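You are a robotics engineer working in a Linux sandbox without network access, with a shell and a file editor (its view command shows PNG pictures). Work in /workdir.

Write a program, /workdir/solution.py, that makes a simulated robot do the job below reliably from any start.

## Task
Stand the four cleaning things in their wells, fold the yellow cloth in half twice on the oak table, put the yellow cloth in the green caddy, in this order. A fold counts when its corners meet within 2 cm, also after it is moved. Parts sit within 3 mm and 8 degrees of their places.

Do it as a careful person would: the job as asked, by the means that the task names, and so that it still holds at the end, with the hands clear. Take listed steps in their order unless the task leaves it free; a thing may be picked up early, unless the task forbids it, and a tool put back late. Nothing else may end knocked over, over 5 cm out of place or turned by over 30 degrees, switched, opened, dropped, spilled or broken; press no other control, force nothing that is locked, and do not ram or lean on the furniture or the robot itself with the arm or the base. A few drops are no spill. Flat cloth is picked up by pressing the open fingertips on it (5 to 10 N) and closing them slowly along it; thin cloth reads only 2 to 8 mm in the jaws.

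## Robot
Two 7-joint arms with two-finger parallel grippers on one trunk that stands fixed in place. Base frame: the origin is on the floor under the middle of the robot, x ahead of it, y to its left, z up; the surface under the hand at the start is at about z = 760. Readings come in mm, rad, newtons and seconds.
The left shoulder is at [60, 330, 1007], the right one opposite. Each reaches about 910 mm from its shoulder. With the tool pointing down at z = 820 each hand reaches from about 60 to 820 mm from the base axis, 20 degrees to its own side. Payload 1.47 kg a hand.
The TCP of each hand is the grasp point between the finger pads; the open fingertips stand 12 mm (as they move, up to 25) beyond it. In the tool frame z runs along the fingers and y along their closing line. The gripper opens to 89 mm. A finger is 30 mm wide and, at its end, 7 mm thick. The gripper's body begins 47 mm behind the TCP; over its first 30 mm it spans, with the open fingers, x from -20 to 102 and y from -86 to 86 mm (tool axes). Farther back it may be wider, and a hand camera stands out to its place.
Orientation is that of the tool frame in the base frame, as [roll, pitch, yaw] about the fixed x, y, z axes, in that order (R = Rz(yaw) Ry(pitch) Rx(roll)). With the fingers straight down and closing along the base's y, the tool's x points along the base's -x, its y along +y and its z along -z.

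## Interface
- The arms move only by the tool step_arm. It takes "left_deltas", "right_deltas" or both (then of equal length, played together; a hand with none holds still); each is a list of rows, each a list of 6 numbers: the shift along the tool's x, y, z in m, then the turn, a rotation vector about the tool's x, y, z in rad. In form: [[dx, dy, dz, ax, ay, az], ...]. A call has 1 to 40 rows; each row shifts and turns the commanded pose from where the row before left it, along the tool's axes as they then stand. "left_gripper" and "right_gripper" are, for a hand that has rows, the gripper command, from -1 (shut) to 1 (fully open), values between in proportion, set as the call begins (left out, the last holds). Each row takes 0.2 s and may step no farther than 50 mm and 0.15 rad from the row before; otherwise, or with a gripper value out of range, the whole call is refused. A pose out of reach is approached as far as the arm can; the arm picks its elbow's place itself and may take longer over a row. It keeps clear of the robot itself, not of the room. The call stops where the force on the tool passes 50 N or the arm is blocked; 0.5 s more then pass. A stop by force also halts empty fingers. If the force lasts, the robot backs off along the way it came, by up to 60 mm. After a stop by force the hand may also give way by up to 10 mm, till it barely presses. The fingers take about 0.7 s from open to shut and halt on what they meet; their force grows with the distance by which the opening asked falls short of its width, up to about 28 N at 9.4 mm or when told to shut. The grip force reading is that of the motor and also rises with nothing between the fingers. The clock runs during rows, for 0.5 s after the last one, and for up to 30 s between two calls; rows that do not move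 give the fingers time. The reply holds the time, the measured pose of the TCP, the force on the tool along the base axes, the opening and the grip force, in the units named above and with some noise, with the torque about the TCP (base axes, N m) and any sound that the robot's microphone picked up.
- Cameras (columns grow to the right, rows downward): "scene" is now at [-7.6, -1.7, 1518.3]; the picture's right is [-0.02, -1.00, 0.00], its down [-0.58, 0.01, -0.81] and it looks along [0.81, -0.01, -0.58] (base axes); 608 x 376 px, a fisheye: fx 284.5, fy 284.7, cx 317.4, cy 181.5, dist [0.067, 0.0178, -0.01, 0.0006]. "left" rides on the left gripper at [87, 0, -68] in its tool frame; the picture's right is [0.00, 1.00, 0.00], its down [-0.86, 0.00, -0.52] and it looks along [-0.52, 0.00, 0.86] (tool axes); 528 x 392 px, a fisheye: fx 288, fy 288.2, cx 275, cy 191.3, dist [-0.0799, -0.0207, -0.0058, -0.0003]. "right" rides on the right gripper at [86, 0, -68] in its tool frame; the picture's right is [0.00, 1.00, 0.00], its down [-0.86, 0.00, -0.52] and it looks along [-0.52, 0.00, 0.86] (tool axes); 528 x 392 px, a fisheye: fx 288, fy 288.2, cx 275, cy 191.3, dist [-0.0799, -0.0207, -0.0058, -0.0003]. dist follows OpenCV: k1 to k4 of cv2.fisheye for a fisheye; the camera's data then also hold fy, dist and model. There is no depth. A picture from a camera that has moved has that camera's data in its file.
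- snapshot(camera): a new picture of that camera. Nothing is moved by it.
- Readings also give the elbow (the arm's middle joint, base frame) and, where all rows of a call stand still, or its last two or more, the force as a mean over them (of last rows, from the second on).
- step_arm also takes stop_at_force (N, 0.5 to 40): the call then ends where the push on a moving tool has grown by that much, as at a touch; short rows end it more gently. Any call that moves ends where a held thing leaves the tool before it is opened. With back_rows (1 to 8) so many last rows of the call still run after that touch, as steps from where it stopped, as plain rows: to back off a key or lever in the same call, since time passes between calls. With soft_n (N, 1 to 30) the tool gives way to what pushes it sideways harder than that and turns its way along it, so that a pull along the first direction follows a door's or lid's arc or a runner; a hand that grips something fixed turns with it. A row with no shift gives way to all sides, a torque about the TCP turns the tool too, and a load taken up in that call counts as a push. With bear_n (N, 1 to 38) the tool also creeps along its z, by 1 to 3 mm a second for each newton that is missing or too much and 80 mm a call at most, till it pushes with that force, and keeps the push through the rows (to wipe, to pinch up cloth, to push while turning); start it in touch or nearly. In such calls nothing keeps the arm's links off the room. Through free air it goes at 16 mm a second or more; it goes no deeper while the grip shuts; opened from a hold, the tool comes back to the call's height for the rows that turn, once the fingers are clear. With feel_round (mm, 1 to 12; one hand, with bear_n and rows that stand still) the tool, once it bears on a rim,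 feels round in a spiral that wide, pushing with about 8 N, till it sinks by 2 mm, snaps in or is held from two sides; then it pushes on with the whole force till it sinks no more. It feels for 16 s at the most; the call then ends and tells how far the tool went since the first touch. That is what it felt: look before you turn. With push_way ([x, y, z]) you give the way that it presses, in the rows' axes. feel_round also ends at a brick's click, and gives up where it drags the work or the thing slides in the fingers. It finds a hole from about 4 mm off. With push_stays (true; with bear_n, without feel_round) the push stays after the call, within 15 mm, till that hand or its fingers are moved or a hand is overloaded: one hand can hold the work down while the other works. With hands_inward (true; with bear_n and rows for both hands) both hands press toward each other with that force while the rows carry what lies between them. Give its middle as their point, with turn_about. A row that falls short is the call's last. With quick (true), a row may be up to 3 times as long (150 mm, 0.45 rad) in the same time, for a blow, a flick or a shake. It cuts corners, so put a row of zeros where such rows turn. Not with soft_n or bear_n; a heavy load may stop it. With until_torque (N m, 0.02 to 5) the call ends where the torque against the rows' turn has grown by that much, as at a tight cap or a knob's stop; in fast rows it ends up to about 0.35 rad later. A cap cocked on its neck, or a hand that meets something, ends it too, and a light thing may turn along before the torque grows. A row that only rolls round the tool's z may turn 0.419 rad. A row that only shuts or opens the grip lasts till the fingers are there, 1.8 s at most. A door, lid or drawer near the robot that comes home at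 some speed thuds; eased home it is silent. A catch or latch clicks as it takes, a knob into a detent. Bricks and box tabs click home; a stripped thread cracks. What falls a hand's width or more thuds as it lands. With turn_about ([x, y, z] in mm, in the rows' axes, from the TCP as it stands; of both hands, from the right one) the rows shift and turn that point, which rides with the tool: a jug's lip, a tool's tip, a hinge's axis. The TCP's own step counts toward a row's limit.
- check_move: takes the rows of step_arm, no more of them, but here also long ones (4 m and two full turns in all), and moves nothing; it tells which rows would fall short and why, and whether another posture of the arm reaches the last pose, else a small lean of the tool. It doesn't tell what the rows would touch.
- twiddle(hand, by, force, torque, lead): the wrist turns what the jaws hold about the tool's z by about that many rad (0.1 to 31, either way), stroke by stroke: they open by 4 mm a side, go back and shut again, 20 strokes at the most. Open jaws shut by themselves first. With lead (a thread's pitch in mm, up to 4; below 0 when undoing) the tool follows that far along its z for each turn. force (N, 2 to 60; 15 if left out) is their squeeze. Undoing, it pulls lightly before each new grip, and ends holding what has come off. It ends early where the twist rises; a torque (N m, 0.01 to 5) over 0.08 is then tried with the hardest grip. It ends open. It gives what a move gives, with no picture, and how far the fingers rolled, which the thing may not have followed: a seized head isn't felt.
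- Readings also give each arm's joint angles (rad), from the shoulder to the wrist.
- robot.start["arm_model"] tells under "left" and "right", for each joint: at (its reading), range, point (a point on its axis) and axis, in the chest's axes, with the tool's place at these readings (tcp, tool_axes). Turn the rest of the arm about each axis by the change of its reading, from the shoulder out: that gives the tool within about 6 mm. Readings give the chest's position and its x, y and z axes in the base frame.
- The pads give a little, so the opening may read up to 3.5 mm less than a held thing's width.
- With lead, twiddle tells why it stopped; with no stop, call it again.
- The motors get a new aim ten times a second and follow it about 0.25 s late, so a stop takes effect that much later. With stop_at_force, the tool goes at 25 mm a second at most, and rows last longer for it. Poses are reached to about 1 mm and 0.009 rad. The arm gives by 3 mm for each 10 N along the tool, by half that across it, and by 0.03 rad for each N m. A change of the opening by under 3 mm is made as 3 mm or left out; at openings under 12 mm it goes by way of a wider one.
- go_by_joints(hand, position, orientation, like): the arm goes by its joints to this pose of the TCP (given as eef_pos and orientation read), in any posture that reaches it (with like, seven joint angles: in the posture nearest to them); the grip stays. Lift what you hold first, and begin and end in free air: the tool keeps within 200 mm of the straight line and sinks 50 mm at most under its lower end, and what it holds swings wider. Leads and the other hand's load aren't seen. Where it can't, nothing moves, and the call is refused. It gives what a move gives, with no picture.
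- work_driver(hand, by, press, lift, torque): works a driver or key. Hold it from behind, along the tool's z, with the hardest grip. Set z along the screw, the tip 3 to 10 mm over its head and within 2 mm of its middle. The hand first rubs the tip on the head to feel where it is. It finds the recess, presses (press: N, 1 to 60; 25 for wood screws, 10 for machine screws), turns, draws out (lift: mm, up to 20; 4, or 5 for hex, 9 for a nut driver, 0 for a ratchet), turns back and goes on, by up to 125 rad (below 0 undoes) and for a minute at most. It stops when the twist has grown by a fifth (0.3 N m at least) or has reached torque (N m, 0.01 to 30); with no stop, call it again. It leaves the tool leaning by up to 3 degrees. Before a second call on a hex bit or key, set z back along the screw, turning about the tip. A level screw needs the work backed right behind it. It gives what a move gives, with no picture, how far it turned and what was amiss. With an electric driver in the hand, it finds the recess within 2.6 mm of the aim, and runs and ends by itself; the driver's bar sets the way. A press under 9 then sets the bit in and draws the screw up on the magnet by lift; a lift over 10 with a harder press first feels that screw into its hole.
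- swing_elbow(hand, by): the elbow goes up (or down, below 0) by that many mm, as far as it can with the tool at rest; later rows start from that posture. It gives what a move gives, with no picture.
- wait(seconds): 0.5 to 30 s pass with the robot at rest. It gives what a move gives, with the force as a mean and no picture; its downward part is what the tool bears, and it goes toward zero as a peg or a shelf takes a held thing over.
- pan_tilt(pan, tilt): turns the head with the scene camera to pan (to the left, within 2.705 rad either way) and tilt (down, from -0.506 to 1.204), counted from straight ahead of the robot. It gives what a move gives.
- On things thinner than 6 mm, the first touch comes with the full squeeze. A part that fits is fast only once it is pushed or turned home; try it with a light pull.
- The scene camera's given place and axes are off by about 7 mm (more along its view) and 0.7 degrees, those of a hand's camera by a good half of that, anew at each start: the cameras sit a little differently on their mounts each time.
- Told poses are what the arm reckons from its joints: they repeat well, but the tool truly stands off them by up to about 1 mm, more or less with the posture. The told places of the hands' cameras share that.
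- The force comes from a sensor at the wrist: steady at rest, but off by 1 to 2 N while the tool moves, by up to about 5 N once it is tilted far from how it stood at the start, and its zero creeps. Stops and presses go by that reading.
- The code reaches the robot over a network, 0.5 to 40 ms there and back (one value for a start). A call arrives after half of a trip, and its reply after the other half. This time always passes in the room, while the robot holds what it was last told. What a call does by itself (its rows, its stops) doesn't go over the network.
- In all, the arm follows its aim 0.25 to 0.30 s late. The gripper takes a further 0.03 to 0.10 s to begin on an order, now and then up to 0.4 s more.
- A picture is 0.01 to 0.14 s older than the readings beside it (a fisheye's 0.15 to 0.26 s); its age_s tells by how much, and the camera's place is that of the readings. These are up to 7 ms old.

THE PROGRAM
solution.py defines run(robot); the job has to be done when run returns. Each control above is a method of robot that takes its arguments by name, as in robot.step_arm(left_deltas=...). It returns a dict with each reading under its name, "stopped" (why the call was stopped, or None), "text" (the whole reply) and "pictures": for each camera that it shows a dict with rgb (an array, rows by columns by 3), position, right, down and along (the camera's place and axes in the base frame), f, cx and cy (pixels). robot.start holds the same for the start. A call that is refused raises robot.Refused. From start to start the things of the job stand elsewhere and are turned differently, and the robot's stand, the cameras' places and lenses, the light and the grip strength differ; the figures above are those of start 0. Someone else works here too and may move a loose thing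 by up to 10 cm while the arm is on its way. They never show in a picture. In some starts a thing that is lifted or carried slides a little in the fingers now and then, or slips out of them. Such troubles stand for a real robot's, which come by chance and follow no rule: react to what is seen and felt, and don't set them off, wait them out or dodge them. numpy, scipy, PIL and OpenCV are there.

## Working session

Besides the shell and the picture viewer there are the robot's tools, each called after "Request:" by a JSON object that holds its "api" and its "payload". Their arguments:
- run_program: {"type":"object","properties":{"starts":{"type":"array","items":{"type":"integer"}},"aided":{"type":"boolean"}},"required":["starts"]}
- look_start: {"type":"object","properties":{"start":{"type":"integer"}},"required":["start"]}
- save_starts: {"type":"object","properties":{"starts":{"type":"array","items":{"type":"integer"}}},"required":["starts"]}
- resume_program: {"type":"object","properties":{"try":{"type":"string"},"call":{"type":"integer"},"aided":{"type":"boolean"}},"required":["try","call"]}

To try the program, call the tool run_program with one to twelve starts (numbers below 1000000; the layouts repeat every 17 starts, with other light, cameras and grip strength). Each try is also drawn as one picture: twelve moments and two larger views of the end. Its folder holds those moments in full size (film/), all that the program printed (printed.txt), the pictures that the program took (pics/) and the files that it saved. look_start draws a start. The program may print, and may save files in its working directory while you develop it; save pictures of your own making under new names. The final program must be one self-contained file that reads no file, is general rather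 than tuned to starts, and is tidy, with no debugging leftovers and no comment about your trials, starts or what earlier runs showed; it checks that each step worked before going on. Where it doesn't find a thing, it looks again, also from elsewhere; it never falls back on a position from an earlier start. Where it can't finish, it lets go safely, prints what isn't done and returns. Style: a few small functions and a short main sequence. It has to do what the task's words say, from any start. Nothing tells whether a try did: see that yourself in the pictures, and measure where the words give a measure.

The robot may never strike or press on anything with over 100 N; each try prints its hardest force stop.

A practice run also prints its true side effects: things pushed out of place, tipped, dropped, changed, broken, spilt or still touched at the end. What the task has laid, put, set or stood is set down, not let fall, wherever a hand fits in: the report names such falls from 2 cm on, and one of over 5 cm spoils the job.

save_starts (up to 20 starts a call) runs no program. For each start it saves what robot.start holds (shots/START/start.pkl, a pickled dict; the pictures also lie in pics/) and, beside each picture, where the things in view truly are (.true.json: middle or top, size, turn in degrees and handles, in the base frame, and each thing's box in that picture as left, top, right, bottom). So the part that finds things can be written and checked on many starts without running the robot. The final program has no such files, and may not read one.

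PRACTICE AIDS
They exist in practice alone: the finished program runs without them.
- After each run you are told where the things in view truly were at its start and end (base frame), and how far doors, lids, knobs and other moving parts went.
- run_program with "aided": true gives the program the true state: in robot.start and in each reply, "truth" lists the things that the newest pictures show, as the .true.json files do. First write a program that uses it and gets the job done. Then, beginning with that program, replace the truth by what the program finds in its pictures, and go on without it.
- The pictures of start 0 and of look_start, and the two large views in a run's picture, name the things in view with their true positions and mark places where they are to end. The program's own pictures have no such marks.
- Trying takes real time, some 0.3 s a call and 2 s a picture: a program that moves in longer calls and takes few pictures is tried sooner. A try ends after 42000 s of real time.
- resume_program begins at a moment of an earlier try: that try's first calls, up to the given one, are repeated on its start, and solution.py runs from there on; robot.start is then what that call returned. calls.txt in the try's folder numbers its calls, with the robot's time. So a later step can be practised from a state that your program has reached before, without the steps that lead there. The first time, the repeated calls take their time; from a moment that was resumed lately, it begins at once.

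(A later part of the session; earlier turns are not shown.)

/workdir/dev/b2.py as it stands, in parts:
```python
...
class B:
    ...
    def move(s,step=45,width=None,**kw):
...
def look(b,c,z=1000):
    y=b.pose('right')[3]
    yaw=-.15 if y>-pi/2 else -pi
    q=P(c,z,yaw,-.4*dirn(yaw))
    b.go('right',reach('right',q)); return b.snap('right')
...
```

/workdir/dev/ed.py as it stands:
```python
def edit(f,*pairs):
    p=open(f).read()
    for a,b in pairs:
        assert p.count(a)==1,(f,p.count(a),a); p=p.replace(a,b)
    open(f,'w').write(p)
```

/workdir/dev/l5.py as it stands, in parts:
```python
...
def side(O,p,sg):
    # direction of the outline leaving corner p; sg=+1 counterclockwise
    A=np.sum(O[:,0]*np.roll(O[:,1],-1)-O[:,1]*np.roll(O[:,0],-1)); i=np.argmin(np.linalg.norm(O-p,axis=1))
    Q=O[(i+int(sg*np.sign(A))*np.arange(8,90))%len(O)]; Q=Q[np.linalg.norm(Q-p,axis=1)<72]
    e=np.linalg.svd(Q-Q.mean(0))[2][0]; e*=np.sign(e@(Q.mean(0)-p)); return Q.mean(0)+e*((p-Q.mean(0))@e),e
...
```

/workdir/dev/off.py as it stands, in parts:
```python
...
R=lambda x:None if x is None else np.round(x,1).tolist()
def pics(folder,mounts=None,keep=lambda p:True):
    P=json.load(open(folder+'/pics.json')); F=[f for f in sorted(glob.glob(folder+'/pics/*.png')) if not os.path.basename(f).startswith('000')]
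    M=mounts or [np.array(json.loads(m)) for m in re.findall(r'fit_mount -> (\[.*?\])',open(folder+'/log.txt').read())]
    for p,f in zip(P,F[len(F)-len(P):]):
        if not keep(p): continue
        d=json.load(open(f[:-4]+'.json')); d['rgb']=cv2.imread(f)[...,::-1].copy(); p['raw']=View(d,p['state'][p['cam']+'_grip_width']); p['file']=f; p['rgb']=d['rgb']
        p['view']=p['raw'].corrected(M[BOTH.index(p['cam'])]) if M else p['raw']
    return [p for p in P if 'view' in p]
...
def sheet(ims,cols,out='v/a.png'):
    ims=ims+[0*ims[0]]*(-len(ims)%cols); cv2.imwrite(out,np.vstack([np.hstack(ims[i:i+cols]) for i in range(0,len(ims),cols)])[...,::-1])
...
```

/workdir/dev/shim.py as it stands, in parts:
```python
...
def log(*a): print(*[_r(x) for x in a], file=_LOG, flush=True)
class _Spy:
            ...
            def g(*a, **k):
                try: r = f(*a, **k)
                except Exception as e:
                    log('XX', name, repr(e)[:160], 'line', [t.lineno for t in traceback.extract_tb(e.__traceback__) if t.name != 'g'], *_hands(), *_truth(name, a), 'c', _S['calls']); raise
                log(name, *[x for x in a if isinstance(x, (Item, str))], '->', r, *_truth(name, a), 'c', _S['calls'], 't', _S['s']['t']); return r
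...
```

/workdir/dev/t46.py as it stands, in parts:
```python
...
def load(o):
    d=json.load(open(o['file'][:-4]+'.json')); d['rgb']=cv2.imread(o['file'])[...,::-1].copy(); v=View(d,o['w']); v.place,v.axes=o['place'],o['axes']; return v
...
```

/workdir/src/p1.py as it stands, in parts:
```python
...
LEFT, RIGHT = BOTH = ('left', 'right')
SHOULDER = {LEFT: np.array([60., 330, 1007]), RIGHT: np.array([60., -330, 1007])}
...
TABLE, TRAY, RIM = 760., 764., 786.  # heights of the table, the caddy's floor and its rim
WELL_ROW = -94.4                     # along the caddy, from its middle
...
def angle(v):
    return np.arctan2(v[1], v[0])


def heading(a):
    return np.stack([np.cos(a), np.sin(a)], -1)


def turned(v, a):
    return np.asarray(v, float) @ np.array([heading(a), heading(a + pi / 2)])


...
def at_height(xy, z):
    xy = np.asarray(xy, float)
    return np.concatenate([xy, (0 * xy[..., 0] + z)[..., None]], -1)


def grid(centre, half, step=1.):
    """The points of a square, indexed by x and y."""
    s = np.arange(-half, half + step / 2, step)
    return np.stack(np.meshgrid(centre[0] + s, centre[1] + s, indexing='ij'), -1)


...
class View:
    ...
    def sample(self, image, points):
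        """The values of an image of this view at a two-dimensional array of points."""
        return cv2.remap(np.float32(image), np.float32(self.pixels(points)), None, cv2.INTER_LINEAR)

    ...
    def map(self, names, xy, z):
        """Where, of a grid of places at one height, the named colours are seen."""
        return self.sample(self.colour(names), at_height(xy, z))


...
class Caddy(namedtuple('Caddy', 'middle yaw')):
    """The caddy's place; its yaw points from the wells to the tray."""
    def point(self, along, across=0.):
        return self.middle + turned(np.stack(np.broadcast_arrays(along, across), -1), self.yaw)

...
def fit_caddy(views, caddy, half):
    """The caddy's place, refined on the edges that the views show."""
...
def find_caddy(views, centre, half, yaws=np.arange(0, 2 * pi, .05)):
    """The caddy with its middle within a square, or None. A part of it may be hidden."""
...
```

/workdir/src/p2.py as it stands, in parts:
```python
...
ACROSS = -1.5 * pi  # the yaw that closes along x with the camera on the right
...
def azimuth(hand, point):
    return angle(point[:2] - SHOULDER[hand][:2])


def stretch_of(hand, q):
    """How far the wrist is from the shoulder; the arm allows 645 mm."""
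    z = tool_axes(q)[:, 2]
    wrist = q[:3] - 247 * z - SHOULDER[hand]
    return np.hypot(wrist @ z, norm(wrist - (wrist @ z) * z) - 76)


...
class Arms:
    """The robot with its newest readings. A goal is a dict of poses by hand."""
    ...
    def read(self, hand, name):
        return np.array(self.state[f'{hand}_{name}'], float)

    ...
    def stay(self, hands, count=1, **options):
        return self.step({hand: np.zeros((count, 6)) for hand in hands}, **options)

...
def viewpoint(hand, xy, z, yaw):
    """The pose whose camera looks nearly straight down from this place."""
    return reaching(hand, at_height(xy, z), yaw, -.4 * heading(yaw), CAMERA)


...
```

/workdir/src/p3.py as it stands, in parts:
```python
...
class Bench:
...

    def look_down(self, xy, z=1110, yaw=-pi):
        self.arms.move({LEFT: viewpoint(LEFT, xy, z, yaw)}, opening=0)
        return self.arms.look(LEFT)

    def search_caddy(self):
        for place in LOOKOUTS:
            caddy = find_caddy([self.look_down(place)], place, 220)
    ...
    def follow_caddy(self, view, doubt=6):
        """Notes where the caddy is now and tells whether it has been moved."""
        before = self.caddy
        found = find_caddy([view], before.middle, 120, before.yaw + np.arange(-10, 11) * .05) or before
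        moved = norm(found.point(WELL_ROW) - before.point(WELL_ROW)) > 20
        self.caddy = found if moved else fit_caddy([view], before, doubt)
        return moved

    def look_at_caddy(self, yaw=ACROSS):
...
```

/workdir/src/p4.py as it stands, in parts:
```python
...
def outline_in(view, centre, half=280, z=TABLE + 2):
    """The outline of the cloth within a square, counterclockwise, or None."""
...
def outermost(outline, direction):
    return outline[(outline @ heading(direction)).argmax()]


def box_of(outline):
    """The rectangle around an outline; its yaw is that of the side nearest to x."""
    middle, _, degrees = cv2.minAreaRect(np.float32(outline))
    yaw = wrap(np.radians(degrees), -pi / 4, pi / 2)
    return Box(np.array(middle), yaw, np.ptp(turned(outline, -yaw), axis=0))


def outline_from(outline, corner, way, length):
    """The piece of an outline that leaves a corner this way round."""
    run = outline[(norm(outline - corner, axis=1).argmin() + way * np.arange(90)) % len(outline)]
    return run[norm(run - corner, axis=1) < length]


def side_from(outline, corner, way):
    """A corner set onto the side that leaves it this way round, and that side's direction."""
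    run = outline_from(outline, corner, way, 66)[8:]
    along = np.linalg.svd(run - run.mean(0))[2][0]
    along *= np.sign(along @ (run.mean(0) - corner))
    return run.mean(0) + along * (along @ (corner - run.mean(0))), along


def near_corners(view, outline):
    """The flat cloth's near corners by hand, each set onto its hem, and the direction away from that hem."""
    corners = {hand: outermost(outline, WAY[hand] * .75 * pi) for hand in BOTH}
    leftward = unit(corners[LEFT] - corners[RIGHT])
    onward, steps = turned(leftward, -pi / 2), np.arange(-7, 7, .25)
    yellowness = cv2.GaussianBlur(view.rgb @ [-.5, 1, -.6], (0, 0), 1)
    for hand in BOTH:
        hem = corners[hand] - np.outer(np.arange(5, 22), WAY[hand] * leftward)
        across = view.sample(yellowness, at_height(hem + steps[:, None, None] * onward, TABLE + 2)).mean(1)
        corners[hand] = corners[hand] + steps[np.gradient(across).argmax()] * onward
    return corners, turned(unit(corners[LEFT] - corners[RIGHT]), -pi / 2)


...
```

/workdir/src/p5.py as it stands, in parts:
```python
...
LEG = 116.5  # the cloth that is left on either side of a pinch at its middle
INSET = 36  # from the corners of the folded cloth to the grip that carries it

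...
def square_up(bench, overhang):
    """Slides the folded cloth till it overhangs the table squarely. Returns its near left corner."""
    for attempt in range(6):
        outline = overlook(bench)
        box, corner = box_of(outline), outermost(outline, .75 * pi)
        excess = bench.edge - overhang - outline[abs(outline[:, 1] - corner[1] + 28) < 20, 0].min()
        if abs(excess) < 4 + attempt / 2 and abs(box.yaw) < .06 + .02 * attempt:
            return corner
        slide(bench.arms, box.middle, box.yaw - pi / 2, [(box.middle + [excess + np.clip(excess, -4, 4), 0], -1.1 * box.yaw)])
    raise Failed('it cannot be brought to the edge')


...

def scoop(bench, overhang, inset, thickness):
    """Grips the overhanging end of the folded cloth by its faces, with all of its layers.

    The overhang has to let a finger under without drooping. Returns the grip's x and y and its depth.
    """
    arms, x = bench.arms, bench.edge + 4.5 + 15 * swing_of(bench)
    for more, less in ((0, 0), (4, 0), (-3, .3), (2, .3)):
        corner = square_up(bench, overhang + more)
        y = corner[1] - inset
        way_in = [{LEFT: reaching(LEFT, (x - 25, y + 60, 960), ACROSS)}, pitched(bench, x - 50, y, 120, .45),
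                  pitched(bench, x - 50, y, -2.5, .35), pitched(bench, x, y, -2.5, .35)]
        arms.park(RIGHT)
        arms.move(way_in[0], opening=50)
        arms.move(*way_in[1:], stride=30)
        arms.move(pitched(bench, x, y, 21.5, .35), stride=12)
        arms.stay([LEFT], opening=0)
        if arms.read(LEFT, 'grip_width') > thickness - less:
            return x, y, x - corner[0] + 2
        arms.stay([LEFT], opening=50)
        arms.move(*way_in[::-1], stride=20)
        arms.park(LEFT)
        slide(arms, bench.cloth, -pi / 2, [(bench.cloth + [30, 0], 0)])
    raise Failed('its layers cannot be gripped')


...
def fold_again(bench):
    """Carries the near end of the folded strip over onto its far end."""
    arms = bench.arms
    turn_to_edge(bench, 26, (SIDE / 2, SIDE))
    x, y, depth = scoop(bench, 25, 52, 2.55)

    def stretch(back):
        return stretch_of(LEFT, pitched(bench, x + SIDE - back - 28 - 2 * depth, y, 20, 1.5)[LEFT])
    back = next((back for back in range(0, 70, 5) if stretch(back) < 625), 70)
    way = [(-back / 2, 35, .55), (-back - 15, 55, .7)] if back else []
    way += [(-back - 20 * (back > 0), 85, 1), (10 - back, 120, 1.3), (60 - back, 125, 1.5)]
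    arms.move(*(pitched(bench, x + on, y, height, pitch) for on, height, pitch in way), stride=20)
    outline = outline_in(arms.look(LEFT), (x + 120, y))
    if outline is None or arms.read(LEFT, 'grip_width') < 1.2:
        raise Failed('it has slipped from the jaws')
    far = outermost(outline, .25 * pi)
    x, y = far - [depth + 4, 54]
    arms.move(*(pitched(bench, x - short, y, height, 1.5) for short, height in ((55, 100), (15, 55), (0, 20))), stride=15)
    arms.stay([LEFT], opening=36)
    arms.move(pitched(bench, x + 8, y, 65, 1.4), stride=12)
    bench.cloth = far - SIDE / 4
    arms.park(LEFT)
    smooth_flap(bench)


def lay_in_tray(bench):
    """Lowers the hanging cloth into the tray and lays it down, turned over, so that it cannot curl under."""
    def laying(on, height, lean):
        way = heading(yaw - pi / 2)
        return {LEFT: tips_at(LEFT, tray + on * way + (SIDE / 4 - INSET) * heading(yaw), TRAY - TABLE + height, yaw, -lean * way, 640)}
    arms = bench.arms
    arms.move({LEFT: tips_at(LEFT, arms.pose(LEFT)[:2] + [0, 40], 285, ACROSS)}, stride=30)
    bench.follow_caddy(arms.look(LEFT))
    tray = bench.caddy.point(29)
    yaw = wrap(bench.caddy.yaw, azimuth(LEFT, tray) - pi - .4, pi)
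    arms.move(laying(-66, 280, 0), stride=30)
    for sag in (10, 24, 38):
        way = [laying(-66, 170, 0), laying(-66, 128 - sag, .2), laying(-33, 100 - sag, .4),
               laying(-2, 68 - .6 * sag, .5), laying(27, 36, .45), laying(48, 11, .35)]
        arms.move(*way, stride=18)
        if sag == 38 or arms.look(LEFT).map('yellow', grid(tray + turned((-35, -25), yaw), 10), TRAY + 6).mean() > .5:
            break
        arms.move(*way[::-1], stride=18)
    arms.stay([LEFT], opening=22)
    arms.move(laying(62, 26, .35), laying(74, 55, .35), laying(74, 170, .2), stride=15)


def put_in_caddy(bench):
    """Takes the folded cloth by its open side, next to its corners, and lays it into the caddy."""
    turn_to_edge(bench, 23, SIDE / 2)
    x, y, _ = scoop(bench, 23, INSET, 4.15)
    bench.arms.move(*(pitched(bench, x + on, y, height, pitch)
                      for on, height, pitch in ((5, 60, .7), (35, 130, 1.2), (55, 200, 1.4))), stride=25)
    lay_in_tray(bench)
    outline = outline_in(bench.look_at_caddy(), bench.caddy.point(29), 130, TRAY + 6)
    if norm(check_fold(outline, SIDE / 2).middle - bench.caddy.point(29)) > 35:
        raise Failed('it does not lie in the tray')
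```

```bash
cd /workdir && python dev/offs.py 50 51 55 57 59 60 62 63 | grep max > /tmp/offs.txt; cut -c1-3,33-140 /tmp/offs.txt; python - <<'E'
import re,numpy as np
F=[];G=[];H=[]
for l in open('/tmp/offs.txt').read().splitlines()[1:]:
    p=l.split('|'); n=lambda s:[int(x) for x in re.findall(r'-?\d+',s)]
    f=n(p[5]);
    if f[-1]<=24: F.append(f); G.append(n(p[2])); H.append(n(p[1]))
F=np.array(F);G=np.array(G);H=np.array(H)
print(len(F),'f1',H.mean(0).round(1),H.std(0).round(1)); print('fold2',G.mean(0).round(1),G.std(0).round(1)); print('final',F.mean(0).round(1),F.std(0).round(1))
print(np.corrcoef(np.c_[G,F[:,:6]].T)[:6,6:].round(2))
E
```

```text
sta 3-0    2-1  | fold2 rel 1: 2 / 3 / 0   | stack edge rel 1 (same frame) w | final rel 1  max
 69 3  -5    5  -6|   4   5    4   3    4   1|   5   5    4   3    3   2|4.4|   9   5    8   4    6   3 max 11
 70-1  -7    4  -9|   7   5   10   2    8   3|   7   5    9   3    8   4|4.4|  11   9    6  12    8   9 max 15
 72 1  -5    5 -10|   8   5    8   6    6   5|   9   6    8   6    5   7|4.3|   8  13   10  10   15   6 max 17
 73 4  -4    6  -9|   9   6   11   0   11  -4|   8   6   10   0   10  -4|4.5|  10  10    5  11    5  10 max 14
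 76 3  -3    7  -8|   7   8    6   1    4  -4|   7   7    5   1    3  -4|4.3|  10   7    2   6    3   4 max 12
 7714 -24    1  -7|   6   3   -4 -18   -2  -3|   5   3   -5 -17   -3  -3|4.5|   9   5    9  -3   12  -5 max 13
 78 2  -7    5  -7|   6   6    4  -1    6  -1|   6   5    4  -1    5  -2|4.3|  11   8    5   8    2   8 max 15
 81 4  -8  -12 -11|  11  -7   12 -19   14 -22|  10  -1   10 -10   12 -11|4.0 4.3|   0  13  -11  15  -12  16 max
 82 4  -7    6  -7|   6   7    8   3    9   1|   6   8    9   6    7   7|4.0 4.4|  11   6    9   8    8   8 max
 86 1  -1    5  -6|   4   7    2   5    0   2|   4   6    2   5   -0   3|4.4|  12   5   14   2   12  -2 max 14
 87 2  -3    3  -5|   4   4    6  -3    5  -4|   4   3    6  -2    4  -3|4.4|   7   7    0  10    2  10 max 13
 89-4  -6    7  -7|   7   7    3   4    0   7|   6   7    1   5   -3   9|4.4|   8   6    6   2   10   3 max 12
 91-3  -9    4  -7|   6   5    1   4    2   4|   6   4   -0   5    1   6|4.3|   8   8    7   5    8   4 max 12
 92 2  -2    4  -5|   3   4    6   2    4   2|   3   4    6   4    4   4|4.4|   9   9    7  10    7   9 max 13
 93 3  -3    2  -6|   6   2    8  -1    7  -3|   3   2    7   1    6   0|4.5|   3  10   -4  11   -1  10 max 12
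 95 2  -5    7  -7|   6   7    3   4    3   0|   6   8    2   4    2   1|4.4|   8   7    7   5    6   3 max 11
 96 2  -4    3  -8|   6   2    8  -2    7  -3|   6   2    8  -2    6  -3|4.4|   4  10   -0  12    1   9 max 13
 97 6  -8    5  -9|   8   5    8   5    8   1|   8   4    7   7    7   3|4.4|  13   5   12   5    9  10 max 15
 98 2  -4    4  -6|   5   5    8  -2    6  -3|   5   5    8  -1    6  -3|4.4|   4  10   -2  13   -1  12 max 14
 99 3  -4    2  -5|   2   4   -3  -2   -2  -3|   2   4   -3  -0   -3  -1|4.4|   9   2    2  -1    3  -3 max 11
103 3  -3    9  -9|   7  10    6   6    3   4|   7  10    6   6    2   5|4.5|  14   7   13   5   15   0 max 17
104 3  -3    5  -6|   5   7    8   4    6   2|   5   8    9   6    5   6|4.0 4.4|  10   4   11   7    9   6 max
109 3  -2    6  -5|   5   7    4   4    1   2|   4   6    4   5   -0   5|4.5|  10   4   10   5    1   4 max 13
110 3  -4    5  -8|   6   7   -1   7   -7  -2|   5   7   -2   7   -7   1|4.5|  11   4   13  -2   13  -8 max 16
113 2  -2    2  -4|   3   3    1   4    0   1|   3   4    1   4   -1   4|4.3|   3   5    7   3    7   3 max 12
116 2  -2    5  -8|   6   6    8   3    7   0|   6   6    8   3    7   1|4.4|   9   2    5   6    6   4 max 9
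118 4  -2    5  -6|   4   6    3  10    0   7|   5   7    3  11   -0   8|4.4|  14   2   17  -1    9  -1 max 18
10723 -38    0  -9|   9   2  -21 -33   11  -8|   8   3  -20 -34   10  -6|4.4|  10   7  -28 -15    5  10 max 45
11110 -12    4  -4|   4   4    5 -10    4  -6|   4   3    5  -5    4  -1|4.3|   9   4    1   6   -2   7 max 14
112 1  -6   18 -25|  23  25   27  18   27  17|  22  24   26  16   26  15|4.8|  22  19   12  25    9  26 max 33
114 0  -4    3  -7|   4   5    2   4    2   3|   5   5    2   4    3   5|4.4|   6  10    4   7    7   6 max 12
115 2  -5    4  -9|   7   5    7   2    6   1|   8   5    7   3    6   2|4.3|   2  10    0   9    3   6 max 11
116 3  -2    5  -7|   5   6    8   6    7   3|   5   6    8   6    6   2|4.4|  11   4    9   7    7   5 max 12
121 2  -2    4  -7|   6   6   11  -4    9  -7|   5   4   11  -2    7  -2|4.0 4.4|   9   4    2  12    1  12 max
132 2  -5    8  -8|   6   7    3  -1    3  -4|   6   4    4  -1    3  -3|4.0 4.4|  10   7    0   5   -3   8 max
133 3  -4    6  -7|   7   6    9   2    8  -1|   7   6    9   3    8   0|4.5|  10   6    7   9    7   8 max 12
 94 1  -8    5  -8|   7   6    3   1    2   1|   8   6    3   1    2   2|4.5|   8   9    7   6    6   4 max 14
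 21-1  -5    9 -10|   9   9    7  10    5  10|   8   9    6  10    4  11|4.4|  16   5   16   4   11   7 max 17
 22-2 -14    6  -8|   6   6    5   0   11   1|   7   5    5   4   11   4|4.4|  13   4   13   7   14   9 max 18
 26 2  -8    3  -7|   5   3    3  -1    2  -2|   6   3    4   0    2   0|4.3|   2   8   -0   6    0   3 max 9
 39-4  -3    4  -7|   6   6    3   6    1   6|   6   6    3   8   -0   8|4.4|  11   4   14   2   13  -1 max 15
  4 1  -1    7  -7|   6   7    5   6    2   3|   6   6    5   6    2   5|4.4|   6  12    6  11    4   9 max 14
 43 0  -5    6 -10|   7   7    9  -2    9  -3|   8   6   10  -2    9  -3|4.4|   8  11    2  13    2  12 max 14
  5 3  -6    7  -9|   8   7   -1  13   -1  11|   8   7   -1  13   -1  11|4.3|  14   4   15  -3   16  -3 max 18
  9 0  -6    2  -7|   6   4    2   0    2   0|   5   3    2   1    1   2|4.5|  10   5   11   3   13   1 max 15
136 3  -3    6  -9|   8   7    8   0    6  -3|   8   6    8   0    5  -2|4.3|  12   9    6   9    7   9 max 15
138 1  -4    5  -6|   5   5    5   6    4   6|   5   6    5   8    3   9|4.3|   9   9   10   9   10   6 max 15
140 0  -5    6  -7|   7   5    2   7    1   8|   7   6    1   7   -0  10|4.4|  13  12   15   6   16   5 max 19
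143 2  -3    5  -8|   7   6    2   3    1   1|   6   6    1   3   -0   2|4.5|  10   8    6   5    6   3 max 13
145 2  -4    3  -7|   6   5    4   2    4   0|   5   5    4   3    3   1|4.5|   7   8    8   5   10   5 max 14
148-1  -5    5  -6|   6   6    5  11    6  10|   6   8    4  12    5  14|4.0 4.3|   8  11   11   7   14   7 max
149 2  -4    6  -5|   4   5    2   8    0   7|   4   6    2   9   -0   8|4.4|   5   5    8   2    9   1 max 9
150 2  -4    5  -7|   6   5    9   5    7   4|   6   8    9   6    6   8|4.0 4.5|   8   6    7   9    8   7 max
136 8   7    8   0    6  -3|   8   6    8   1    5  -1||  12   7   11   7    7   7 max 14
140 7   5    2   7    1   8|   7   6    2   8   -0  10||   8  11   12   6   19  -0 max 20Traceback (most recent call last):
  File "<stdin>", line 5, in <module>
IndexError: list index out of range
```

```bash
cd /workdir && cat > dev/t60.py <<'E'
exec(open('/workdir/dev/off.py').read())
rows=[]
for d in sorted(sum((glob.glob(f'runs/{int(r):03d}_start*') for r in sys.argv[1:]),[])):
    P=pics(d,keep=lambda p:('fold_again' in p['where'] and ('square_up' in p['where'] or p['cam']=='left')) or ('put_in_caddy' in p['where'] and 'turn_to_edge' in p['where']))
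    A=[p for p in P if 'square_up' in p['where']]; B=[p for p in P if p['cam']=='left']; C=[p for p in P if 'put_in_caddy' in p['where']]
    if not(A and B and C): continue
    a,b,c=A[-1],B[-1],C[0]; T=lambda p:np.array(p['truth']['yellow cloth']['own_corners'])
    ta,tb,tc=T(a),T(b),T(c)
    oa=outline_in(a['view'],ta.mean(0)[:2]-[0,70]); near=outermost(oa,.75*pi); fa=outermost(oa,.25*pi)
    ob=outline_in(b['view'],tb[1,:2]-[120,52]); far=outermost(ob,.25*pi)
    q=np.array(b['state']['left_eef_pos'])
    ea=near[1]-ta[0,1]; eb=far[1]-tb[1,1]; er=fa[1]-ta[1,1]; res=tc[0,1]-tc[1,1]
    print(d[5:],'ea %5.1f (3:%3.0f) eb %5.1f (2:%3.0f) right-far %5.1f moved %s held %5.1f pred %5.1f res %4.0f  yaw %.2f'%(ea,ta[3,1]-ta[0,1],eb,tb[2,1]-tb[1,1],er,(tb[1]-ta[1])[:2],tb[0,1]-q[1],eb-ea-2,res,angle(ta[1]-ta[0])), 'b moved',(tc[1]-tb[1])[:2])
    rows.append((ea,eb,er,eb-ea-2,res,tb[0,1]-q[1],tb[2,1]-tb[1,1]))
R_=np.array([r for r in rows if r[4]<15]); print(R_.mean(0).round(1),R_.std(0).round(1)); print(np.corrcoef(R_.T)[4].round(2))
E
python dev/t60.py 55 57 59 60
```

```text
055_start103 ea   5.5 (3:  3) eb   8.0 (2: 10) right-far   7.5 moved [-104.    9.] held  46.7 pred   0.5 res    4  yaw -0.02 b moved [0. 0.]
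055_start104 ea   5.2 (3:  3) eb   8.0 (2:  6) right-far   6.2 moved [-118.   10.] held  40.9 pred   0.8 res    2  yaw -0.03 b moved [0. 0.]
055_start109 ea   2.2 (3:  3) eb   5.0 (2:  7) right-far   3.2 moved [-103.    6.] held  46.1 pred   0.8 res    2  yaw -0.02 b moved [0. 0.]
055_start110 ea   1.0 (3:  4) eb   5.0 (2:  6) right-far   3.0 moved [-109.    8.] held  41.2 pred   2.0 res   -2  yaw -0.00 b moved [0. 0.]
055_start113 ea   2.2 (3:  2) eb   0.0 (2:  2) right-far   0.2 moved [-83.   8.] held  51.5 pred  -4.2 res    1  yaw -0.01 b moved [0. 0.]
055_start116 ea   3.8 (3:  2) eb   5.0 (2:  5) right-far   4.8 moved [-98.   7.] held  39.7 pred  -0.8 res    0  yaw -0.01 b moved [0. 0.]
055_start118 ea   5.2 (3:  5) eb  10.0 (2:  6) right-far   4.2 moved [-83.   7.] held  46.8 pred   2.8 res    7  yaw -0.01 b moved [0. 0.]
057_start107 ea  -2.2 (3:-22) eb  -5.0 (2:  1) right-far  -0.2 moved [-46.   2.] held  54.2 pred  -4.8 res   -8  yaw -0.03 b moved [0. 0.]
057_start111 ea   1.0 (3:-10) eb   1.0 (2:  4) right-far   2.0 moved [-102.    3.] held  49.8 pred  -2.0 res   -6  yaw -0.02 b moved [0. 0.]
057_start112 ea  -0.8 (3:  2) eb  20.0 (2: 22) right-far  18.2 moved [-82.   8.] held  48.9 pred  18.8 res   17  yaw -0.11 b moved [-1.  0.]
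057_start114 ea   1.2 (3:  1) eb   4.0 (2:  5) right-far   1.2 moved [-116.    9.] held  40.4 pred   0.8 res    3  yaw -0.02 b moved [0. 0.]
057_start115 ea   0.5 (3:  2) eb   2.0 (2:  4) right-far   3.5 moved [-77.   7.] held  43.5 pred  -0.5 res    1  yaw -0.03 b moved [0. 0.]
057_start116 ea   5.0 (3:  3) eb   7.0 (2:  5) right-far   5.0 moved [-91.   6.] held  42.7 pred   0.0 res    3  yaw -0.03 b moved [1. 0.]
057_start121 ea   5.8 (3:  2) eb   3.0 (2:  5) right-far   4.8 moved [-118.    8.] held  40.2 pred  -4.8 res   -7  yaw -0.03 b moved [0. 0.]
057_start132 ea   4.5 (3:  5) eb   4.0 (2:  7) right-far   6.5 moved [-58.   3.] held  41.6 pred  -2.5 res   -4  yaw -0.02 b moved [0. 0.]
057_start133 ea   5.2 (3:  3) eb   4.0 (2:  6) right-far   5.2 moved [-93.   8.] held  40.7 pred  -3.2 res   -1  yaw -0.02 b moved [0. 0.]
057_start94 ea   2.2 (3:  1) eb   5.0 (2:  5) right-far   5.2 moved [-100.    5.] held  49.5 pred   0.8 res    1  yaw -0.02 b moved [0. 0.]
059_start21 ea   0.2 (3:  0) eb  10.0 (2:  9) right-far   8.2 moved [-43.   3.] held  48.2 pred   7.8 res   10  yaw -0.03 b moved [0. 0.]
059_start22 ea  -2.0 (3: -1) eb   2.0 (2:  6) right-far   5.0 moved [-41.   3.] held  51.7 pred   2.0 res    1  yaw -0.03 b moved [0. 1.]
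059_start26 ea  -1.2 (3:  2) eb  -1.0 (2:  3) right-far   0.8 moved [-99.   3.] held  53.2 pred  -1.8 res   -2  yaw -0.02 b moved [0. 0.]
059_start39 ea   0.5 (3: -3) eb   5.0 (2:  6) right-far   3.5 moved [-42.   1.] held  52.0 pred   2.5 res    6  yaw -0.01 b moved [0. 1.]
059_start4 ea   3.8 (3:  1) eb   6.0 (2:  6) right-far   5.8 moved [-40.   3.] held  47.5 pred   0.2 res    3  yaw -0.02 b moved [0. 0.]
059_start43 ea   1.0 (3:  0) eb   5.0 (2:  6) right-far   5.0 moved [-107.    8.] held  47.4 pred   2.0 res   -3  yaw -0.04 b moved [0. 0.]
059_start5 ea  -2.2 (3:  2) eb   7.0 (2:  7) right-far   5.8 moved [-42.   1.] held  54.0 pred   7.2 res   11  yaw -0.02 b moved [1. 0.]
059_start9 ea   1.0 (3:  0) eb   1.0 (2:  3) right-far   0.0 moved [-103.    5.] held  49.1 pred  -2.0 res    0  yaw -0.02 b moved [0. 0.]
060_start136 ea   5.0 (3:  3) eb   4.0 (2:  7) right-far   6.0 moved [-84.   5.] held  44.7 pred  -3.0 res   -3  yaw -0.02 b moved [0. 1.]
060_start138 ea   3.2 (3:  1) eb   7.0 (2:  6) right-far   6.2 moved [-119.    8.] held  45.0 pred   1.8 res    6  yaw -0.02 b moved [0. 0.]
060_start140 ea   1.2 (3:  0) eb   3.0 (2:  5) right-far   3.2 moved [-42.   2.] held  54.3 pred  -0.2 res    8  yaw -0.02 b moved [-1.  0.]
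060_start143 ea   4.5 (3:  2) eb   6.0 (2:  6) right-far   6.5 moved [-116.    6.] held  45.0 pred  -0.5 res    1  yaw -0.03 b moved [0. 0.]
060_start145 ea   3.0 (3:  2) eb   3.0 (2:  4) right-far   1.0 moved [-115.    7.] held  48.6 pred  -2.0 res    0  yaw -0.03 b moved [0. 0.]
060_start148 ea  -1.2 (3: -1) eb   9.0 (2:  7) right-far   4.8 moved [-119.    9.] held  43.9 pred   8.2 res   10  yaw -0.02 b moved [1. 0.]
060_start149 ea   0.8 (3:  2) eb   6.0 (2:  6) right-far   5.8 moved [-72.   8.] held  45.3 pred   3.2 res    7  yaw -0.03 b moved [1. 1.]
060_start150 ea   3.8 (3:  2) eb   9.0 (2:  5) right-far   6.8 moved [-87.   7.] held  42.6 pred   3.2 res    4  yaw -0.03 b moved [1. 0.]
[ 2.2  4.6  4.3  0.4  1.7 46.5  5.5] [2.4 3.2 2.2 3.2 4.8 4.5 1.8]
[-0.16  0.68  0.38  0.81  1.    0.14  0.48]
```

```bash
cd /workdir && cat > dev/t61.py <<'E'
exec(open('/workdir/dev/off.py').read())
import pickle
D=[]; ims=[]
for d in sorted(sum((glob.glob(f'runs/{int(r):03d}_start*') for r in sys.argv[1:]),[])):
    P=pics(d,keep=lambda p:('fold_again' in p['where'] and ('square_up' in p['where'] or p['cam']=='left')) or ('put_in_caddy' in p['where'] and 'turn_to_edge' in p['where']))
    A=[p for p in P if 'square_up' in p['where']]; B=[p for p in P if p['cam']=='left']; C=[p for p in P if 'put_in_caddy' in p['where']]
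    if not(A and B and C): continue
    a,b,c=A[-1],B[-1],C[0]; T=lambda p:np.array(p['truth']['yellow cloth']['own_corners'])
    ta,tb,tc=T(a),T(b),T(c)
    oa=outline_in(a['view'],ta.mean(0)[:2]-[0,70]); ob=outline_in(b['view'],tb[1,:2]-[120,52])
    D.append((d[5:],oa,ob,ta,tb,tc))
    if len(ims)<32:
      for p,o,t,i in((a,oa,ta,0),(b,ob,tb,1)):
        xy=grid(t[i,:2]+[25-50*i,-20],49.8,.5); im=p['view'].sample(p['view'].rgb,at_height(xy,762)); im=np.uint8(np.clip(im*(190/np.percentile(im[...,0],85)),0,255))
        for q in o:
            u=((q-xy[0,0])*2).round().astype(int)
            if (u>=0).all() and (u<200).all(): im[u[0],u[1]]=(0,255,255)
        for j,col in(((0,(255,0,255)),(3,(0,0,255))) if i==0 else((1,(255,0,255)),(2,(0,0,255)))): cv2.circle(im,tuple(((t[j,:2]-xy[0,0])*2).astype(int)[::-1].tolist()),2,col,-1)
        cv2.putText(im,d[5:].replace('start',''),(3,14),0,.45,(255,255,255)); ims.append(im)
pickle.dump(D,open('/tmp/f2.pkl','wb')); sheet(ims,8)
E
python dev/t61.py 60 59 57 55; python - <<'E'
exec(open('/workdir/dev/off.py').read())
import pickle
D=[x for x in pickle.load(open('/tmp/f2.pkl','rb')) if x[0]!='057_start112' and x[0]!='057_start107']
def ev(name,fa,fb):
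    r=[]
    for n,oa,ob,ta,tb,tc in D:
        na,nb=outermost(oa,.75*pi),outermost(ob,.25*pi)
        ya,yb=fa(oa,na),fb(ob,nb); res=tc[0,1]-tc[1,1]
        r.append((ya-ta[0,1],yb-tb[1,1],res+(yb-nb[1])-(ya-na[1])))
    r=np.array(r); print(name,r.mean(0).round(1),r.std(0).round(1),r[:,2].min().round(),r[:,2].max().round())
ev('now',lambda o,c:c[1],lambda o,c:c[1])
ev('side',lambda o,c:side_from(o,c,-1)[0][1],lambda o,c:side_from(o,c,1)[0][1])
for L in (12,20,30,45):
    f=lambda o,c:o[norm(o-c,axis=1)<L,1].max()
    ev(f'max{L}',f,f)
    ev(f'max{L} near only',f,lambda o,c:c[1])
    ev(f'max{L} far only',lambda o,c:c[1],f)
for L in (30,45,60):
    ev(f'med{L}',lambda o,c:np.median(outline_from(o,c,-1,L)[:,1]),lambda o,c:np.median(outline_from(o,c,1,L)[:,1]))
E
```

```text
now [2.3 4.9 2. ] [2.3 2.8 4.5] -7.0 11.0
side [3.8 6.9 2.5] [1.7 2.  4.6] -7.0 10.0
max12 [4.3 7.1 2.2] [1.7 2.1 4.4] -6.0 10.0
max12 near only [4.3 4.9 0. ] [1.7 2.8 4.6] -8.0 7.0
max12 far only [2.3 7.1 4.2] [2.3 2.1 4.5] -4.0 13.0
max20 [4.7 7.7 2.5] [1.6 2.  4.3] -7.0 9.0
max20 near only [ 4.7  4.9 -0.3] [1.6 2.8 4.7] -8.0 7.0
max20 far only [2.3 7.7 4.8] [2.3 2.  4.5] -3.0 14.0
max30 [4.7 8.2 3. ] [1.6 1.9 4.1] -4.0 11.0
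max30 near only [ 4.7  4.9 -0.3] [1.6 2.8 4.7] -8.0 7.0
max30 far only [2.3 8.2 5.3] [2.3 1.9 4.4] -3.0 16.0
max45 [4.8 9.  3.6] [1.5 2.  3.9] -4.0 11.0
max45 near only [ 4.8  4.9 -0.5] [1.5 2.8 4.5] -8.0 7.0
max45 far only [2.3 9.  6.1] [2.3 2.  4.4] -2.0 17.0
med30 [3.9 7.3 2.9] [1.4 2.  4.2] -6.0 10.0
med45 [3.6 7.6 3.4] [1.4 1.7 3.8] -4.0 9.0
med60 [3.7 8.1 3.8] [1.4 1.8 3.8] -3.0 11.0
```

View /workdir/v/a.png

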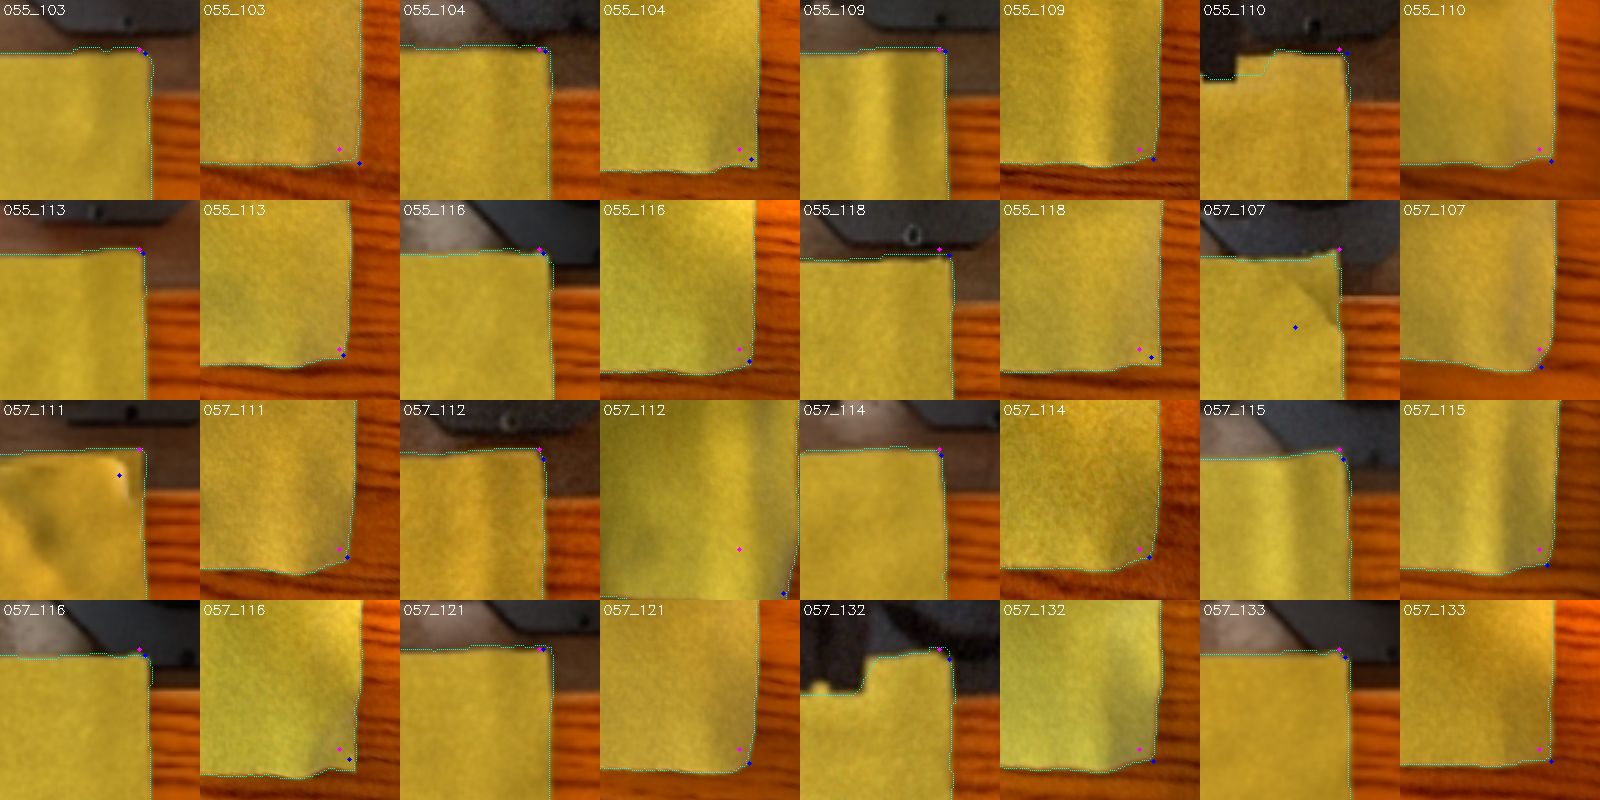

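```bash
cd /workdir && cat > dev/t62.py <<'E'
exec(open('/workdir/dev/off.py').read())
for d in sorted(sum((glob.glob(f'runs/{int(r):03d}_start*') for r in sys.argv[1:]),[])):
    P=pics(d,keep=lambda p:'lay_in_tray' in p['where'])
    if not P: continue
    p=P[0]; t=p['truth']['green caddy']; c=Caddy(np.array(t['centre'][:2]),np.radians(t['yaw'])); v=p['view']
    f=find_caddy([v],c.middle,120,c.yaw+np.arange(-10,11)*.05); g=fit_caddy([v],c,6)
    xy=c.point(29)+turned(grid((0,0),90,4),c.yaw)
    print(d[5:],'rel',R(c.middle-p['state']['left_eef_pos'][:2]),'green %.2f'%v.map('green',xy,RIM).mean(),'find',f and (R(f.point(WELL_ROW)-c.point(WELL_ROW)),R(f.point(29)-c.point(29))),'fit',R(g.point(29)-c.point(29)))
E
python dev/t62.py 55 57 60 62 63
```

```text
055_start103 rel [71.3, 209.1] green 0.47 find ([2.0, -4.0], [-4.4, -2.4]) fit [-4.4, -2.4]
055_start104 rel [107.1, 163.4] green 0.64 find ([2.0, -0.4], [-2.5, 0.9]) fit [-2.5, 0.9]
055_start109 rel [111.3, 157.1] green 0.73 find ([-0.8, -0.4], [-2.4, -0.3]) fit [-2.4, -0.3]
055_start110 rel [104.3, 167.8] green 0.68 find ([-2.2, -1.0], [-7.7, -1.3]) fit [-7.7, -1.3]
055_start113 rel [87.3, 225.0] green 0.42 find None fit [2.1, -0.7]
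055_start116 rel [125.2, 161.2] green 0.69 find ([2.1, -1.9], [2.1, -0.7]) fit [2.0, -0.7]
055_start118 rel [95.5, 217.7] green 0.62 find ([1.8, 0.6], [-2.3, 0.7]) fit [4.6, -3.0]
057_start107 rel [92.0, 311.6] green 0.26 find ([-1.8, -7.4], [-1.7, -7.9]) fit [-0.6, -3.1]
057_start111 rel [106.0, 170.3] green 0.63 find ([3.0, -1.2], [0.6, -0.7]) fit [0.6, -0.7]
057_start112 rel [66.4, 211.9] green 0.57 find ([1.4, -1.4], [4.7, -1.4]) fit [4.7, -1.4]
057_start114 rel [86.6, 155.3] green 0.56 find ([2.8, 1.4], [1.7, 1.2]) fit [1.7, 1.2]
057_start115 rel [108.3, 149.1] green 0.75 find ([1.4, -2.2], [-2.2, -2.2]) fit [-3.7, -1.4]
057_start116 rel [116.5, 162.4] green 0.67 find ([2.2, -0.2], [2.2, -0.7]) fit [2.2, -0.7]
057_start121 rel [107.5, 161.1] green 0.63 find ([1.2, -0.6], [-3.8, 0.9]) fit [-4.7, 2.3]
057_start132 rel [103.2, 152.5] green 0.70 find ([-1.6, -2.8], [-0.5, -2.8]) fit [-1.3, -2.4]
057_start133 rel [116.3, 161.8] green 0.62 find ([-0.8, -2.4], [-0.8, -0.2]) fit [-0.8, -0.2]
057_start94 rel [103.3, 165.8] green 0.68 find ([2.6, 2.4], [-3.8, 3.9]) fit [-3.8, 3.9]
060_start136 rel [66.7, 309.9] green 0.38 find ([-12.6, -6.6], [-8.2, -6.3]) fit [5.7, -6.6]
060_start138 rel [107.8, 166.7] green 0.59 find ([-0.2, -1.4], [-1.0, -1.2]) fit [-4.7, 3.2]
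060_start140 rel [64.7, 224.1] green 0.49 find ([-0.6, -8.0], [2.7, -8.0]) fit [0.3, -6.8]
060_start143 rel [108.8, 152.9] green 0.73 find ([-2.5, -1.0], [-2.7, -1.0]) fit [-2.9, -0.8]
060_start145 rel [100.1, 172.0] green 0.67 find ([0.4, -2.2], [-2.0, -1.6]) fit [-2.0, -1.6]
060_start148 rel [84.7, 160.7] green 0.52 find ([4.6, -1.4], [8.9, -0.6]) fit [3.1, 3.5]
060_start149 rel [108.3, 156.4] green 0.73 find ([1.8, -1.0], [-0.4, -1.0]) fit [-0.4, -1.0]
060_start150 rel [118.2, 157.1] green 0.69 find ([0.5, -0.5], [0.5, 2.9]) fit [0.6, 2.9]
062_start136 rel [66.3, 326.1] green 0.33 find ([6.3, -7.3], [4.0, -7.4]) fit [-14.2, -7.8]
063_start140 rel [64.1, 239.0] green 0.49 find ([-0.6, -6.2], [-3.1, -6.2]) fit [-3.1, -6.2]
```

```bash
cd /workdir && python - <<'E'
exec(open('/workdir/dev/off.py').read())
for az in (-.7,-.35,0,.3):
  out=[]
  for yaw in (ACROSS,-pi,-pi/2):
    row=[]
    for d in range(600,820,20):
        xy=SHOULDER[LEFT][:2]+d*heading(az); q=viewpoint(LEFT,xy,1110,yaw); ex=(q[4:]+.4*heading(yaw))@heading(az)
        row.append('%.1f'%ex if stretch_of(LEFT,q)<626 else 'X')
    print(az,round(yaw,1),' '.join(row))
print(list(range(600,820,20)))
E
```

```text
-0.7 -4.7 0.0 0.0 0.0 0.0 0.0 0.0 0.0 0.0 0.1 0.2 0.3
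-0.7 -3.1 0.0 0.0 0.0 0.0 0.0 0.0 0.0 0.0 0.0 0.1 0.2
-0.7 -1.6 0.4 0.5 0.6 0.7 0.8 0.9 X X X X X
-0.35 -4.7 0.0 0.0 0.0 0.0 0.0 0.0 0.1 0.3 0.4 0.5 0.8
-0.35 -3.1 0.0 0.0 0.0 0.0 0.0 0.0 0.0 0.0 0.0 0.0 0.0
-0.35 -1.6 0.1 0.2 0.3 0.4 0.6 0.7 0.8 1.0 X X X
0 -4.7 0.0 0.0 0.0 0.1 0.2 0.4 0.5 0.6 0.8 1.0 X
0 -3.1 0.0 0.0 0.0 0.0 0.0 0.0 0.0 0.0 0.0 0.0 0.0
0 -1.6 0.0 0.0 0.0 0.1 0.2 0.4 0.5 0.6 0.8 1.0 X
0.3 -4.7 0.1 0.2 0.3 0.4 0.5 0.6 0.8 0.9 X X X
0.3 -3.1 0.0 0.0 0.0 0.0 0.0 0.0 0.0 0.0 0.0 0.0 0.0
0.3 -1.6 0.0 0.0 0.0 0.0 0.0 0.1 0.2 0.3 0.4 0.6 0.9
[600, 620, 640, 660, 680, 700, 720, 740, 760, 780, 800]
```

```bash
cd /workdir && python - <<'E'
exec(open('dev/ed.py').read())
edit('src/p3.py',
("""    def look_down(self, xy, z=1110, yaw=-pi):
        self.arms.move({LEFT: viewpoint(LEFT, xy, z, yaw)}, opening=0)
""","""    def look_down(self, xy, z=1110, yaw=-pi):
        \"\"\"Looks down on a place with the left hand, from nearer to its shoulder if it would have to lean far.\"\"\"
        while norm(viewpoint(LEFT, xy, z, yaw)[4:] + .4 * heading(yaw)) > .4:
            xy = xy - 10 * heading(azimuth(LEFT, xy))
        self.arms.move({LEFT: viewpoint(LEFT, xy, z, yaw)}, opening=0)
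"""),
("""        self.caddy = found if moved else fit_caddy([view], before, doubt)
        return moved
""","""        if moved or doubt:
            self.caddy = found if moved else fit_caddy([view], before, doubt)
        return moved
"""))
edit('src/p4.py',
("""def near_corners(view, outline):""","""def left_corner(outline, way):
    \"\"\"The near (way -1) or far (way 1) corner of the folded cloth's left side, set onto that side.\"\"\"
    corner = outermost(outline, (2 - way) * pi / 4)
    return np.array([corner[0], np.median(outline_from(outline, corner, way, 45)[:, 1])])


def near_corners(view, outline):"""))
edit('src/p5.py',
("INSET = 36  # from the corners of the folded cloth to the grip that carries it","INSET = 52  # from the corners of the folded cloth to a grip on its faces"),
("box, corner = box_of(outline), outermost(outline, .75 * pi)","box, corner = box_of(outline), left_corner(outline, -1)"),
("def scoop(bench, overhang, inset, thickness):","def scoop(bench, overhang, thickness):"),
("y = corner[1] - inset","y = corner[1] - INSET"),
("scoop(bench, 25, 52, 2.55)","scoop(bench, 25, 2.55)"),
("scoop(bench, 23, INSET, 4.15)","scoop(bench, 23, 4.15)"),
("""    far = outermost(outline, .25 * pi)
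    x, y = far - [depth + 4, 54]""","""    far = left_corner(outline, 1)
    x, y = far - [depth + 4, INSET + 6.5]"""),
("    bench.follow_caddy(arms.look(LEFT))\n","    bench.follow_caddy(arms.look(LEFT), 0)\n"),
("""    for sag in (10, 24, 38):
        way = [laying(-66, 170, 0), laying(-66, 128 - sag, .2), laying(-33, 100 - sag, .4),
               laying(-2, 68 - .6 * sag, .5), laying(27, 36, .45), laying(48, 11, .35)]
        arms.move(*way, stride=18)
        if sag == 38 or arms.look(LEFT).map('yellow', grid(tray + turned((-35, -25), yaw), 10), TRAY + 6).mean() > .5:
            break
        arms.move(*way[::-1], stride=18)
    arms.stay([LEFT], opening=22)
    arms.move(laying(62, 26, .35), laying(74, 55, .35), laying(74, 170, .2), stride=15)
""","""    arms.move(laying(-66, 170, 0), laying(-66, 118, .2), laying(-35, 90, .4), laying(-5, 62, .5),
              laying(23, 36, .45), laying(43, 11, .35), stride=18)
    arms.stay([LEFT], opening=22)
    arms.move(laying(57, 26, .35), laying(69, 55, .35), laying(69, 170, .2), stride=15)
"""))
E
grep -n "aim\|INSET" src/p5.py; cat >> dev/m4.py <<'E'
_mv2=Arms.move
def _move2(self,*g,**o):
    r=_mv2(self,*g,**o)
    if any(f.name=='lay_in_tray' for f in traceback.extract_stack()):
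        log('   lay',_T['green caddy']['centre'][:2],_T['green caddy']['yaw'],self.read(LEFT,'contact_force'))
        if o.get('stride')==18: self.look(LEFT)
    return r
Arms.move=_move2
E
./mkr.sh r7 ''
```

```text
6:INSET = 52  # from the corners of the folded cloth to a grip on its faces
308:        y = corner[1] - INSET
357:    x, y = far - [depth + 4, INSET + 6.5]
370:        return {LEFT: tips_at(LEFT, tray + on * way + (SIDE / 4 - INSET) * heading(yaw), TRAY - TABLE + height, yaw, -lean * way, 640)}
1425 solution.py
```

Request:
{"api": "resume_program", "payload": {"try": "060_start136", "call": 211, "aided": true}}

```text
start 136: the program ran to its end; ended at 381 s after 29 calls; force stops 0; side effects: none; picture: runs/064_start136/film.png
truly, at the start (base frame, mm): green caddy middle [556.0, 246.0, 773.0], turned -87.0 degrees; screen spray middle [718.0, 230.0, 818.0], turned 180.0 degrees; alcohol bottle middle [601.0, 478.0, 805.0], turned -126.0 degrees; swab tube middle [761.0, 455.0, 804.0], turned 131.0 degrees; lens brush middle [615.0, 419.0, 805.0], turned -114.0 degrees; yellow cloth middle [586.0, -190.0, 775.0], its own corners [[614.0, -122.0, 767.0], [551.0, -170.0, 761.0], [543.0, -313.0, 761.0], [700.0, -167.0, 762.0]], 27% lying open; green caddy top [557.0, 217.0, 764.0], turned -87.0 degrees; fan tester switch middle [755.0, 58.0, 788.0], turned to -9.0 degrees (shut -9.0, open 9.0); fan tester middle [791.0, 50.0, 776.0], turned -90.0 degrees
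truly, at the end (base frame, mm): green caddy middle [546.0, 245.0, 773.0], turned -90.0 degrees; screen spray middle [614.0, 339.0, 822.0], turned -174.0 degrees; alcohol bottle middle [557.0, 339.0, 809.0], turned -144.0 degrees; swab tube middle [510.0, 339.0, 808.0], turned 119.0 degrees; lens brush middle [469.0, 340.0, 809.0], turned -39.0 degrees; yellow cloth middle [526.0, 189.0, 774.0], its own corners [[463.0, 123.0, 778.0], [471.0, 127.0, 784.0], [459.0, 123.0, 786.0], [463.0, 123.0, 782.0]], 23% lying open; green caddy top [546.0, 216.0, 764.0], turned -90.0 degrees; cover screw middle [615.0, -638.0, 799.0], turned -94.0 degrees; cover screw middle [655.0, -641.0, 799.0], turned -94.0 degrees; brick cover middle [630.0, -715.0, 797.0], turned -94.0 degrees; cross screwdriver middle [505.0, -730.0, 775.0], turned -88.0 degrees; grey power brick middle [630.0, -715.0, 777.0], turned -94.0 degrees; cover screw middle [605.0, -790.0, 799.0], turned -94.0 degrees; cover screw middle [644.0, -792.0, 799.0], turned -94.0 degrees; parts dish middle [765.0, -490.0, 770.0], turned -90.0 degrees; mains connector middle [765.0, 173.0, 767.0], turned 0.0 degrees
truly, parts that move: fan tester switch turns from -9 (shut) to 9 (open) degrees: -9 at the start, -9 to -9 on the way, -9 at the end; current dial turns from 0 (shut) to 240 (open) degrees: -0 at the start, -0 to -0 on the way, -0 at the end
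```

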